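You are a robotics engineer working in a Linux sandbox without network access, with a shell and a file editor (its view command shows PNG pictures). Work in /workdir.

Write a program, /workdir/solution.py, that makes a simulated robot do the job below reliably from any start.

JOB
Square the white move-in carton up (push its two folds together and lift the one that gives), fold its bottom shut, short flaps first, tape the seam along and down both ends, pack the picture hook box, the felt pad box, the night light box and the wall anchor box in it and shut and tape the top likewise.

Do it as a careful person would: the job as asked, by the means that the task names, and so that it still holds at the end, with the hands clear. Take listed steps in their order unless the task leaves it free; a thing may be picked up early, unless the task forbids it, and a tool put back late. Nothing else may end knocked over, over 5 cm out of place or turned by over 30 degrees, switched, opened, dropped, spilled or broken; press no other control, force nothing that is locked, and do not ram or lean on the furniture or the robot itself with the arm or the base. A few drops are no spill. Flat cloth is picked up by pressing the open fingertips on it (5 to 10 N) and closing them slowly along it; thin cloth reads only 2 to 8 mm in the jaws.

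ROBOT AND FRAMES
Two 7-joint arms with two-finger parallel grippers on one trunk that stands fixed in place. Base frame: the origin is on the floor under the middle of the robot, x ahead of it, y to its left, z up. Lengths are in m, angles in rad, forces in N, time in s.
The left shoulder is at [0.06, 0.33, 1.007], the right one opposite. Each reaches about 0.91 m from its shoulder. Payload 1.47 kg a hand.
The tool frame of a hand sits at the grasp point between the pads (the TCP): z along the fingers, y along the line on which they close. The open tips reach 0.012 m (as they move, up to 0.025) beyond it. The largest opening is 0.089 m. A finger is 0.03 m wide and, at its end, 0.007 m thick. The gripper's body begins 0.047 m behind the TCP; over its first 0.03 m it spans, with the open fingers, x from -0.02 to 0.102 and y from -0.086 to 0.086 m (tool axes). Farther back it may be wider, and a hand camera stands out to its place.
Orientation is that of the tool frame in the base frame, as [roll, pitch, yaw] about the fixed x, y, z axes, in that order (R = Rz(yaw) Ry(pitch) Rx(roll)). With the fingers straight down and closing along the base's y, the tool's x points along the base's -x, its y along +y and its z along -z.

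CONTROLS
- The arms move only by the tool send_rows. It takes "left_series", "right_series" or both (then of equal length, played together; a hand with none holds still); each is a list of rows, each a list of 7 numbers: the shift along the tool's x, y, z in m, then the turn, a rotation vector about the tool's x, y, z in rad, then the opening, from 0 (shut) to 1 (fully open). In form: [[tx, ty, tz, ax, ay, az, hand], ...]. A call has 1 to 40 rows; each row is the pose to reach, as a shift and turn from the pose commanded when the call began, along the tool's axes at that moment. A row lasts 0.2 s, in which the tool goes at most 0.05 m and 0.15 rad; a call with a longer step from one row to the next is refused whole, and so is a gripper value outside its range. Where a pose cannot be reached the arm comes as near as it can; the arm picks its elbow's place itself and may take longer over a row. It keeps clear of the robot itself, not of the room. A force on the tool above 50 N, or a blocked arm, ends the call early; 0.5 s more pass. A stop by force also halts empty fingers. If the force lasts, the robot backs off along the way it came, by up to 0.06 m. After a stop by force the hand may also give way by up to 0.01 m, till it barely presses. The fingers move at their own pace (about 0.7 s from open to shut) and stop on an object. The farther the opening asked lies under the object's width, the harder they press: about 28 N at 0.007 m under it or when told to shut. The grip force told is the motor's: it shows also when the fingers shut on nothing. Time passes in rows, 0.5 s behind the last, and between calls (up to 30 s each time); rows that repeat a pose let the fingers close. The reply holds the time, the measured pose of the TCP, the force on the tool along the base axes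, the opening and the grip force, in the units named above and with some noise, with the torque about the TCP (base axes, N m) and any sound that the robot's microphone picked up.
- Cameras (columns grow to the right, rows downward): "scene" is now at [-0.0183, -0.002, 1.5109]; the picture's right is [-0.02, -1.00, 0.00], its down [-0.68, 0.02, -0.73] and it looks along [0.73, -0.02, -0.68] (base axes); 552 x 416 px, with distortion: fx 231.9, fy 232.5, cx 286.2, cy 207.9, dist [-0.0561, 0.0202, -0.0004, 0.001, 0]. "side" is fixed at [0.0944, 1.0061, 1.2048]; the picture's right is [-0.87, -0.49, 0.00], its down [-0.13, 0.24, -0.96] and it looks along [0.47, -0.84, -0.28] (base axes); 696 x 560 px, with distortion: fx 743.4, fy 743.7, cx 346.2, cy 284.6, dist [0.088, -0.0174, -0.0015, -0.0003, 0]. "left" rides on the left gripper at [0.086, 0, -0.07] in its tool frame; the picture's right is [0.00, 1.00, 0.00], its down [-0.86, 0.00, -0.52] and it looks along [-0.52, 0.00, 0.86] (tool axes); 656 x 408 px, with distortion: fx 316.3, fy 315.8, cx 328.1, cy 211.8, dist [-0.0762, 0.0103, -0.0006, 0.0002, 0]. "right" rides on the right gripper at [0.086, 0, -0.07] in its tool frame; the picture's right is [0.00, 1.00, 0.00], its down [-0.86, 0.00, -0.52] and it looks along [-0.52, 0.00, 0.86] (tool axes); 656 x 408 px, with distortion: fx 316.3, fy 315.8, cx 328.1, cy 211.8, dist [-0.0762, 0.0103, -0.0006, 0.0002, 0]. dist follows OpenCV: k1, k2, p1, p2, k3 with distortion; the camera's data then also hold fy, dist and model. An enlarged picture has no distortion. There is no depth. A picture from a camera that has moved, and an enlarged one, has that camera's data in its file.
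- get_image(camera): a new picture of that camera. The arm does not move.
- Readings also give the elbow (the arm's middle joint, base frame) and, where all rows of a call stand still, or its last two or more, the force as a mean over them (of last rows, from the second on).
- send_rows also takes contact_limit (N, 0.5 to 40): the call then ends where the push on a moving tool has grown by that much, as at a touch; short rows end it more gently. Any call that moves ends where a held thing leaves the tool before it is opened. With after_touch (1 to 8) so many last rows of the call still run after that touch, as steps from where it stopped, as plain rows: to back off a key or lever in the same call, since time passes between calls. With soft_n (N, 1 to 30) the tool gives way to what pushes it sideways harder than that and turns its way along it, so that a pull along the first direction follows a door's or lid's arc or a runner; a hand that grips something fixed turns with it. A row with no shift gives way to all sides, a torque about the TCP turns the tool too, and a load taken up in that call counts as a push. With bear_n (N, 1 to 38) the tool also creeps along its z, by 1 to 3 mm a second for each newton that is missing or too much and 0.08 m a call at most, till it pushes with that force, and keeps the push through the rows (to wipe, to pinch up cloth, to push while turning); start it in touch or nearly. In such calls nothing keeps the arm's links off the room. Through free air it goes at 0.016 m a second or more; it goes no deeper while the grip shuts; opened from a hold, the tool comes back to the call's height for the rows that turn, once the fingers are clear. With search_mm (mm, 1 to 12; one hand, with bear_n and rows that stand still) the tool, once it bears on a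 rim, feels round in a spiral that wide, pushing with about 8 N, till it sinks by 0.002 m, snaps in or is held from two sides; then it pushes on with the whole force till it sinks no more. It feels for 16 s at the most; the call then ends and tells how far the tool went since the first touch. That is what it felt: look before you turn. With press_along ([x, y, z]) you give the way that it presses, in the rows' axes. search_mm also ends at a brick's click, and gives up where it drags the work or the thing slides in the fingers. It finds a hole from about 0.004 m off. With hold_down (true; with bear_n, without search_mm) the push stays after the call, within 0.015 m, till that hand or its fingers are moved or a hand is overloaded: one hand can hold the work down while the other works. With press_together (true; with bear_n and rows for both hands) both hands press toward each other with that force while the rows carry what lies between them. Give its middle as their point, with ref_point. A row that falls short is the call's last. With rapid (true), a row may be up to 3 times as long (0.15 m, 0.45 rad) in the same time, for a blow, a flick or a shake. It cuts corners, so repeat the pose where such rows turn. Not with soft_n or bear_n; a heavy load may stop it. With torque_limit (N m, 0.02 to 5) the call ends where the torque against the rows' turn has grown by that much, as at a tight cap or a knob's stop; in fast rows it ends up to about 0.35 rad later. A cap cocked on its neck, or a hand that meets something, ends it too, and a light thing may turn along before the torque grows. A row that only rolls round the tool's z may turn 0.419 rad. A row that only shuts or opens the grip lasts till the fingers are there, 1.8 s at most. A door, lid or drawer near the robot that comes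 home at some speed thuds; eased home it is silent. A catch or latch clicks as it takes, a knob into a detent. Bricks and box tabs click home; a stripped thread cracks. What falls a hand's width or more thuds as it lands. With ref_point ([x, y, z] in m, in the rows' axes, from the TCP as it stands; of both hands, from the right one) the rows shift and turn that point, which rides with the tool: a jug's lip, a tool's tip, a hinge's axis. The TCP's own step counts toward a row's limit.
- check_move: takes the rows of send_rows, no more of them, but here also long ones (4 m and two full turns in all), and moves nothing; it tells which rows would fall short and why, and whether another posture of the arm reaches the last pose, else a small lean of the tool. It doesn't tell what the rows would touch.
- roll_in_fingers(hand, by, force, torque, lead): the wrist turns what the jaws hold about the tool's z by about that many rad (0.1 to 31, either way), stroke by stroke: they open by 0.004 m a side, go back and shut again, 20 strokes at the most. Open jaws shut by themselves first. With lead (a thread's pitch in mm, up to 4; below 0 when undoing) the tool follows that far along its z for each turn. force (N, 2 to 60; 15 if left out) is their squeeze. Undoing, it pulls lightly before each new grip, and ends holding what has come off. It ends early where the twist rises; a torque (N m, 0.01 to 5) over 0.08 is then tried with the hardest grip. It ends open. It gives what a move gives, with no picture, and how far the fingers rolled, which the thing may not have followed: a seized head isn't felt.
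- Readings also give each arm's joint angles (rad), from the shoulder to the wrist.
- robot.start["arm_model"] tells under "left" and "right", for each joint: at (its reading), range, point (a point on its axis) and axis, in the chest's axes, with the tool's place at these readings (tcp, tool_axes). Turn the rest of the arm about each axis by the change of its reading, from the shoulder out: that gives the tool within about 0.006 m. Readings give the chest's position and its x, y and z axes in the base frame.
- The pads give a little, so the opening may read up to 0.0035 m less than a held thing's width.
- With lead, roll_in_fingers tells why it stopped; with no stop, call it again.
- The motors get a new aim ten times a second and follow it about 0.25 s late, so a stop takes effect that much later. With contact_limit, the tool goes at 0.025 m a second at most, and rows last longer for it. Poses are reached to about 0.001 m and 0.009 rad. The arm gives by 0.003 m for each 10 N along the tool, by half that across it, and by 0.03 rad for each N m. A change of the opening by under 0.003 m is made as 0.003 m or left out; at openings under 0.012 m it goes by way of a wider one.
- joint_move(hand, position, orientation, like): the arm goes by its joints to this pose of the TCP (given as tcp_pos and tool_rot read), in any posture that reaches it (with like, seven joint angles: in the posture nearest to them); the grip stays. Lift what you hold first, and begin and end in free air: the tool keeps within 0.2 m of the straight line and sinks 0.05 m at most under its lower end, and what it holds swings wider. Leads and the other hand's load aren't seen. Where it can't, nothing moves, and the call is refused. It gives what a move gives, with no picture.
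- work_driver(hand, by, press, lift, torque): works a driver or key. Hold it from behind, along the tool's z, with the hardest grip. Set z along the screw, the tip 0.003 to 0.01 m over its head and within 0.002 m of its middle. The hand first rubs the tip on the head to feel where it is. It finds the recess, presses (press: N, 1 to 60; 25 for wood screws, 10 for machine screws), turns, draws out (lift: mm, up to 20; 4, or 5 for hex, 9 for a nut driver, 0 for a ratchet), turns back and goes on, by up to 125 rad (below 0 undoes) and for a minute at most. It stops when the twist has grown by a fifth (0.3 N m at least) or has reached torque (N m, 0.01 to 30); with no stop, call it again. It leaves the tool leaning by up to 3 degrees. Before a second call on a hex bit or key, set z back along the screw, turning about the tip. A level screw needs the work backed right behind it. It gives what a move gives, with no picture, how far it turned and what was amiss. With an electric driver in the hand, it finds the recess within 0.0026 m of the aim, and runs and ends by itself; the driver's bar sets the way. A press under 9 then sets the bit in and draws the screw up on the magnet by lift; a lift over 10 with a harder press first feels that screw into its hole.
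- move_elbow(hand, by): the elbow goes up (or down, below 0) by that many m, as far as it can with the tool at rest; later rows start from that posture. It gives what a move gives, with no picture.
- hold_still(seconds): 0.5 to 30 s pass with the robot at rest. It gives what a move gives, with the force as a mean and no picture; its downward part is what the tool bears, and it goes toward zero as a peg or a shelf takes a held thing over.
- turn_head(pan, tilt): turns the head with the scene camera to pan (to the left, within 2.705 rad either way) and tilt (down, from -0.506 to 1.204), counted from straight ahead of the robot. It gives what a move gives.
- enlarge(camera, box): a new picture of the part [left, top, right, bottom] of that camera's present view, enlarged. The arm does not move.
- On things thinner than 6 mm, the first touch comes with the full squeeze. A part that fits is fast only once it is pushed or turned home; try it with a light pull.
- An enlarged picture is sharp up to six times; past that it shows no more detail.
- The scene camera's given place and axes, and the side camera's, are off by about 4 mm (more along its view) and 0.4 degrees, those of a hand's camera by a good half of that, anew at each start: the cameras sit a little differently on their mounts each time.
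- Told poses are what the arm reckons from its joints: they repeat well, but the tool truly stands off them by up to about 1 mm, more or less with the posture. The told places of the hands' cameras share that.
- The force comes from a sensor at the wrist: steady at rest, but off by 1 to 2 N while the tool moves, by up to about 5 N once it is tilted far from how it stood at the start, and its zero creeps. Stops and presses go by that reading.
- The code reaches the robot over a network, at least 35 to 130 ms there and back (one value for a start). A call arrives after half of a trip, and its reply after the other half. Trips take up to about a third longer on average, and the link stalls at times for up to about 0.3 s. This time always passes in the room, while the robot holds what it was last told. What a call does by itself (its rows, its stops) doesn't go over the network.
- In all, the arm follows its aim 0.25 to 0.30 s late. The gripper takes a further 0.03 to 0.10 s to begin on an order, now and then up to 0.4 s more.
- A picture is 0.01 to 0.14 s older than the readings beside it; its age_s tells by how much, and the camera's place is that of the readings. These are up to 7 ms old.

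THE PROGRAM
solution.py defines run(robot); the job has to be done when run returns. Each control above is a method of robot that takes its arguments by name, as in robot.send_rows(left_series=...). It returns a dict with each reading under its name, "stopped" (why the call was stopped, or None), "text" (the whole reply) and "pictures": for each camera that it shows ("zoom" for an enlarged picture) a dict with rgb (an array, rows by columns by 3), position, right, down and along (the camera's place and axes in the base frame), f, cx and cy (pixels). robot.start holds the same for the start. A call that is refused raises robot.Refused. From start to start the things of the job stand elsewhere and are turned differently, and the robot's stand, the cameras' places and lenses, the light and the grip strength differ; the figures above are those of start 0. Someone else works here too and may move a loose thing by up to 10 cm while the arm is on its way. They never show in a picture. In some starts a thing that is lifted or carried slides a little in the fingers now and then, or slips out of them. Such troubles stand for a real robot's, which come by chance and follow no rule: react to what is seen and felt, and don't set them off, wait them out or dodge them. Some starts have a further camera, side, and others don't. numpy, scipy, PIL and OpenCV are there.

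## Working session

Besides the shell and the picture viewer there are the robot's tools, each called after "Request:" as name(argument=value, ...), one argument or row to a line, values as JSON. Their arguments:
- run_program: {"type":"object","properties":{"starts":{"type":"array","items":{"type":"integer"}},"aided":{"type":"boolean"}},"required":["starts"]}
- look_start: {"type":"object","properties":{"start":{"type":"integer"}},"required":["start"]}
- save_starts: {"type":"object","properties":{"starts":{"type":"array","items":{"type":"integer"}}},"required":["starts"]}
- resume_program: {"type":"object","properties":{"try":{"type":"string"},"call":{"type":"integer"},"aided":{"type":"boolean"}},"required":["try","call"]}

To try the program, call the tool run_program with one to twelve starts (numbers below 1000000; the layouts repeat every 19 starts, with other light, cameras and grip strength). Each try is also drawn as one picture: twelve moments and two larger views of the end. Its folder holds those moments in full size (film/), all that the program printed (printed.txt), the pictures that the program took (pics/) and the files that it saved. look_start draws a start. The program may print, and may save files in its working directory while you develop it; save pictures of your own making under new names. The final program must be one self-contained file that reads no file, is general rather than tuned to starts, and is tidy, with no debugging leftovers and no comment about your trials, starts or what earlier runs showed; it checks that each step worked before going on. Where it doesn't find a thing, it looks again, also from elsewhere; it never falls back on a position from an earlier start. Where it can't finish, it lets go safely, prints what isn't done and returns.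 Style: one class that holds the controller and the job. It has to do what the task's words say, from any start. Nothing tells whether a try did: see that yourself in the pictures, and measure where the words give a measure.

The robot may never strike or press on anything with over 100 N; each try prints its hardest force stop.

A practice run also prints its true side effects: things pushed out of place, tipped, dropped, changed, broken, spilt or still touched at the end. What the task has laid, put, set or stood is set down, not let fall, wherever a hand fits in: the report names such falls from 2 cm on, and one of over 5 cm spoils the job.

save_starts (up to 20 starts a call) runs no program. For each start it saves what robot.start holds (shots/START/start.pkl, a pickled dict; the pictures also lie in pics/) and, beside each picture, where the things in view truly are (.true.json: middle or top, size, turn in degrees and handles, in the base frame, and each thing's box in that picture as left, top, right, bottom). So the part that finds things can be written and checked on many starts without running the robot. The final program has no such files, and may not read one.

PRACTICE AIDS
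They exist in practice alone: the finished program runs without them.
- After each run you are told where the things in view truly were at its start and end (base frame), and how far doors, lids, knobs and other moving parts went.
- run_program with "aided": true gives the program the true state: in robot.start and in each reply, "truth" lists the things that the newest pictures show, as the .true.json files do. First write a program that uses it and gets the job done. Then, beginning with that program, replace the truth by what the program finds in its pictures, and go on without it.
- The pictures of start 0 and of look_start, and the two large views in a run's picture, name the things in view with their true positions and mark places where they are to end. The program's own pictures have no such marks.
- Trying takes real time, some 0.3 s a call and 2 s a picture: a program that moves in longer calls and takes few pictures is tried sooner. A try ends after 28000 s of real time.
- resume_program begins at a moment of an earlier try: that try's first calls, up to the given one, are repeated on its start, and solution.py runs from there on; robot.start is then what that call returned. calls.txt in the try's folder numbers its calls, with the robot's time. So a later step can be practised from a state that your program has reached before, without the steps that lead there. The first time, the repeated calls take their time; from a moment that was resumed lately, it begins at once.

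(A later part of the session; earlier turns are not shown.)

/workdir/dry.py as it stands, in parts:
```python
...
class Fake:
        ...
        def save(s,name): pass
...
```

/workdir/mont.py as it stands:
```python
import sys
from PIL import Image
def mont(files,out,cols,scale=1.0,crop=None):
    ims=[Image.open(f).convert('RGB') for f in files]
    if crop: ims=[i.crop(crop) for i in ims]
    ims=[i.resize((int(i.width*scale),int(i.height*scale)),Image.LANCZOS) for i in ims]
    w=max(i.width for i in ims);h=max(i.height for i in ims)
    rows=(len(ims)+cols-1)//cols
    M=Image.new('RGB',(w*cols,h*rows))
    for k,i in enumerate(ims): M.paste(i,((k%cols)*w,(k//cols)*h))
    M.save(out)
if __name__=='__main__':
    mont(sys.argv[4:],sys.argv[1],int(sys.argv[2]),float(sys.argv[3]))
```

View /workdir/v/a.png

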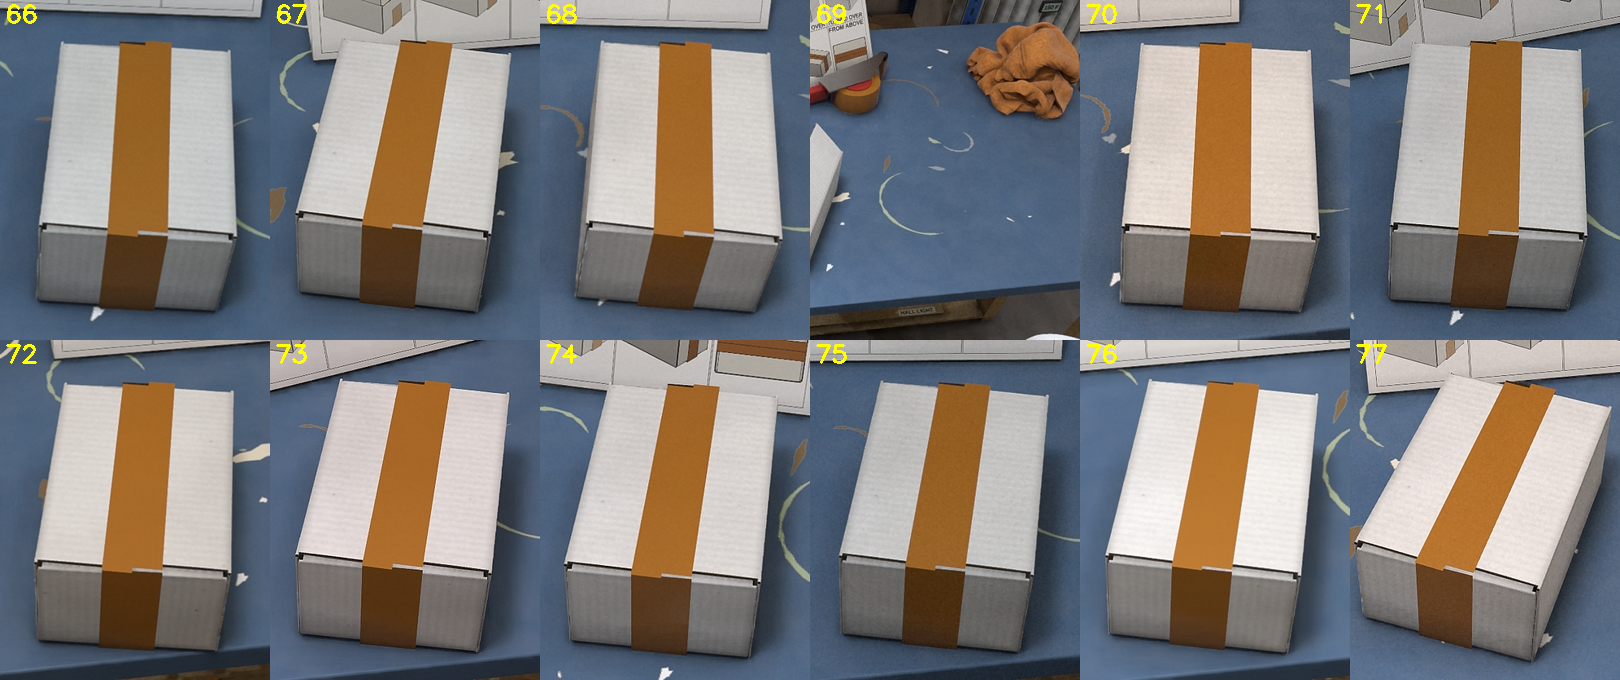

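```bash
cd /workdir && ls runs/086_start69/pics | grep png | awk -F_ '$1>335 && $1<400' | tr '\n' ' '; echo; sed -n '318,364p' runs/086_start69/calls.txt | tr '\n' ';'; echo; grep -l "slipped" runs/*/log.txt | tr '\n' ' '; echo; cat e.py | head -60
```

```text
340_zoom.png 342_zoom.png 351_left.png 354_zoom.png 355_scene.png 356_zoom.png 357_zoom.png 359_left.png 365_zoom.png 367_zoom.png 376_left.png 380_zoom.png 383_zoom.png 397_zoom.png 
318 650.1 s send_rows;319 651.3 s send_rows;320 653.1 s send_rows;321 654.5 s send_rows;322 654.5 s enlarge;323 658.0 s send_rows;324 658.0 s enlarge;325 659.0 s send_rows;326 666.4 s send_rows;327 668.8 s send_rows;328 669.8 s send_rows;329 671.1 s send_rows;330 673.1 s send_rows;331 675.3 s send_rows;332 675.4 s get_image;333 680.6 s send_rows;334 681.8 s send_rows;335 682.6 s send_rows;336 682.6 s enlarge;337 688.1 s send_rows;338 690.5 s send_rows;339 690.6 s enlarge;340 692.5 s send_rows;341 694.0 s send_rows;342 694.8 s send_rows;343 695.6 s send_rows;344 696.5 s send_rows;345 698.8 s send_rows;346 703.2 s send_rows;347 704.3 s hold_still;348 705.3 s send_rows;349 706.3 s send_rows;350 707.1 s send_rows;351 708.7 s send_rows;352 708.8 s enlarge;353 709.9 s send_rows;354 710.7 s send_rows;355 712.1 s send_rows;356 717.3 s send_rows;357 718.7 s send_rows;358 719.8 s hold_still;359 720.8 s send_rows;360 721.8 s send_rows;361 722.8 s send_rows;362 723.6 s send_rows;363 724.4 s send_rows;364 726.9 s send_rows;
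runs/069_start1/log.txt runs/072_start4/log.txt runs/074_start11/log.txt runs/075_start5/log.txt runs/078_start4/log.txt runs/079_start19/log.txt runs/081_start4/log.txt runs/081_start5/log.txt 
def stepwise(j):
    """dev: cut the wall strokes of lay_tape into 4 mm calls"""
    go=j.go
    def slow(hand,*poses,speed=FAST,turn=0.12):
        d=poses[0].at-j.aim[hand].at
        if speed==0.006 and len(poses)==1 and abs(d[2])>0.03 and np.hypot(*d[:2])<0.005:
            a=j.aim[hand]
            for s in np.linspace(0,1,int(abs(d[2])/0.004)+1)[1:]:
                go(hand,poses[0]._replace(at=a.at+d*s),speed=speed); g=joined(j.pose('right'),inverse(j.gun_hold)); log('  note depth %.1f'%(1000*(j.middle+HEIGHT/2+CARD/2-(g.at+g.axes@ROLLER)[2])))
        else: go(hand,*poses,speed=speed,turn=turn)
    j.go=slow
def shots(j):
    j.park('right'); j.look_around(); t=j.T['red tape gun']; c=np.array(t['centre']); log('  note gun',t); j.snap(c,0.22)
    j.travel({'right':within_reach('right',Pose(c+[-0.07,0,0.19],leaning(-AHEAD,20,AHEAD),0.06))},1.03); j.picture('get_image',camera='right'); j.park('right')
def lifts(j,n):
    j.carton=Place(0.63,-0.15,-14); j.middle=UPRIGHT
    for k in range(n):
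        try:
            j.take_gun(); t0=j.reply['clock']; j.carton=Place(0.6,-0.3,-14)
            w=sum(j.gun_way(j.gun,0.145,0.055),[])
            j.go('right',*w,speed=0.025,turn=0.09); j.check_hold()
            for _ in range(3): j.nudge('right',0.002*UP)
            log('  note lift',k,'t=%.1f'%(j.reply['clock']-t0))
            j.put_gun_back()
        except Trouble as t:
            log('!!',t,k,'t=%.1f'%(j.reply['clock']-t0),j.held); j.snap(j.pose('right').at,0.3); j.withdraw(); j.look_around(); g=j.T['red tape gun']; log('  note gun',g['centre'],g.get('yaw'),g.get('tilt'))
            if g.get('tilt',0)>20 or abs(g.get('yaw',0))>60: shots(j); return
def boxlifts(j,n):
    j.carton=Place(0.3,-0.5,0)
    for k in range(n):
        box=BOXES[k%4]
        try:
            j.carton=Place(0.62,-0.4,0); hand,turn,pitch=j.take_box(box); t0=j.reply['clock']; up=j.aim[hand]; grip=joined(lying_pose(j.lastbox,BOARD),j.box_hold(box,turn,pitch))._replace(gap=None)
            for _ in range(2):
                j.travel({hand:j.packing(Place(0.6,-0.1,-14),box,0.2,15)},0.99); j.wait(2); j.travel({hand:up},0.99)
            j.go(hand,shifted(grip,0.04*UP)); log('  note lift',k,'t=%.1f'%(j.reply['clock']-t0)); j.set_down(hand,grip); j.nudge(hand,0.1*UP); j.park(hand,height=0.98)
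        except Trouble as t:
            log('!!',t,k,'t=%.1f'%(j.reply['clock']-t0),j.held); j.withdraw(); j.look_around(); g=j.T[box.name]; log('  note box',g); j.snap(g['centre'],0.12)
```

```bash
cd /workdir && grep -H "note gun" runs/075_*/log.txt runs/081_*/log.txt runs/078_*/log.txt 2>/dev/null | cut -c1-230 | tail -16; python3 - <<'E'
import glob,numpy as np,cv2
from PIL import Image
ims=[]
for r in ['075_start0','075_start4','075_start5','075_start11','079_start19','081_start4','081_start5','086_start69']:
    f=sorted(glob.glob('runs/%s/film/*.png'%r))
    if not f: continue
    im=Image.open(f[-1]).convert('RGB'); w,h=im.size
    im=np.array(im.crop((w*.3,h*.15,w*.9,h*.65)).resize((400,250),Image.LANCZOS)); cv2.putText(im,r,(5,22),0,.6,(255,255,0),2); ims.append(im)
while len(ims)<8: ims.append(ims[0]*0)
Image.fromarray(np.vstack([np.hstack(ims[:4]),np.hstack(ims[4:])])).save('v/a.png')
E
python3 mont.py v/b.png 3 0.8 runs/086_start69/pics/448_zoom.png runs/086_start69/pics/450_right.png runs/086_start69/pics/452_zoom.png
```

```text
runs/081_start11/log.txt:  note gun [0.601, -0.617, 0.769] 14.0 0
runs/081_start11/log.txt:  note gun [0.602, -0.62, 0.769] 14.0 0
runs/081_start11/log.txt:  note gun [0.601, -0.617, 0.769] 14.0 0
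runs/081_start11/log.txt:  note gun [0.6, -0.618, 0.769] 14.0 0
runs/081_start19/log.txt:  note gun [0.72, -0.579, 0.769] 1.0 0
runs/081_start4/log.txt:  note gun [0.615, -0.544, 0.769] -36.0 0
runs/081_start4/log.txt:  note gun [0.621, -0.541, 0.769] -26.0 0
runs/081_start4/log.txt:  note gun [0.615, -0.574, 0.769] -14.0 0
runs/081_start4/log.txt:  note gun [0.618, -0.572, 0.769] -14.0 0
runs/081_start5/log.txt:  note gun [0.717, -0.62, 0.769] 0.0 0
runs/081_start5/log.txt:  note gun [0.766, -0.625, 0.769] 1.0 0
runs/081_start5/log.txt:  note gun [0.719, -0.62, 0.769] 1.0 0
runs/081_start5/log.txt:  note gun [0.723, -0.621, 0.769] 1.0 0
runs/081_start5/log.txt:  note gun [0.761, -0.46, 0.944] -26.0 90
runs/081_start5/log.txt:  note gun {'name': 'red tape gun', 'centre': [0.761, -0.46, 0.944], 'size': [0.307, 0.125, 0.058], 'yaw': -26.0, 'tilt': 90, 'foot_top_z': [0.788, 1.1], 'handles': [[0.741, -0.454, 1.036]]}
runs/078_start4/log.txt:  note gun {'name': 'red tape gun', 'centre': [0.619, -0.538, 0.769], 'size': [0.307, 0.125, 0.058], 'yaw': -38.0, 'tilt': 0, 'foot_top_z': [0.74, 0.798], 'handles': [[0.535, -0.494, 0.769]]}
```

View /workdir/v/a.png

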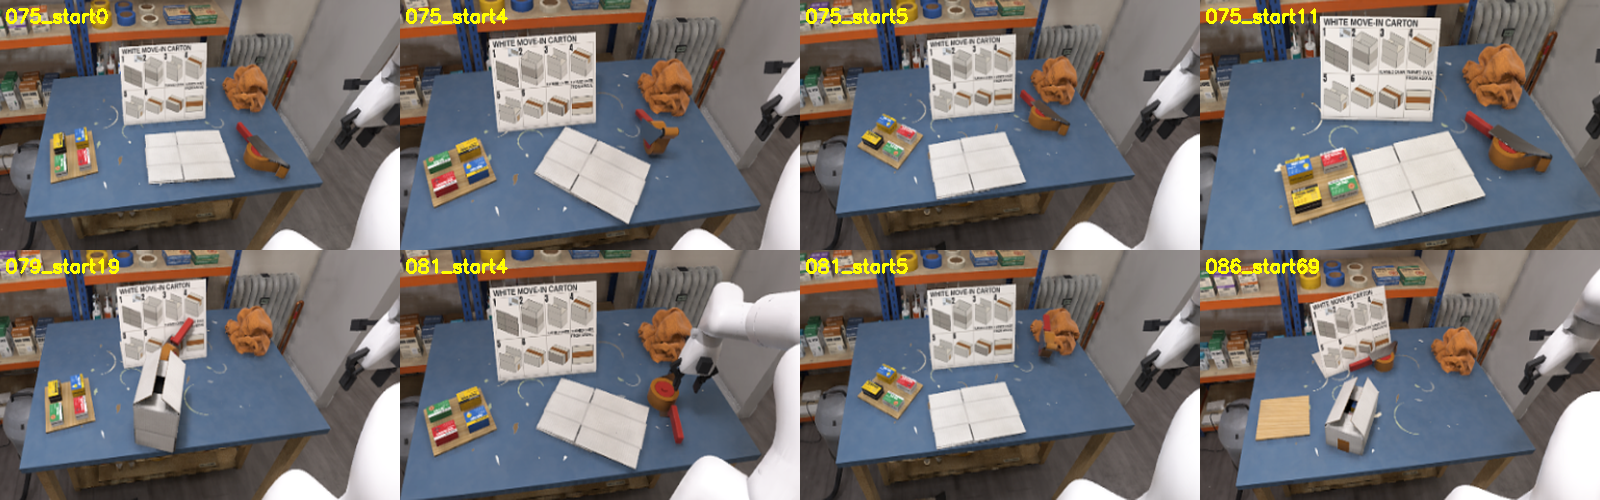

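View /workdir/v/b.png

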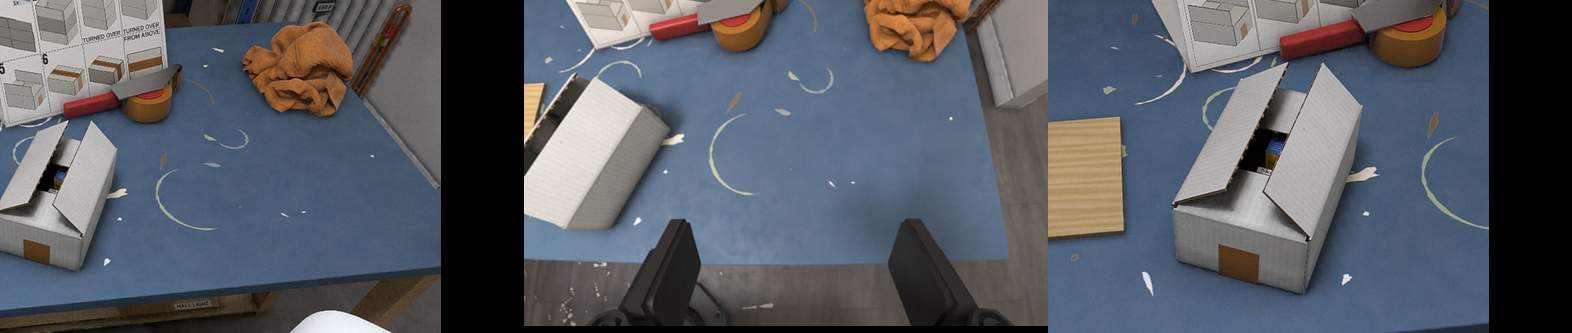

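```bash
cd /workdir
cmp solution.py v/final_086.py && echo same
```

```text
same
```

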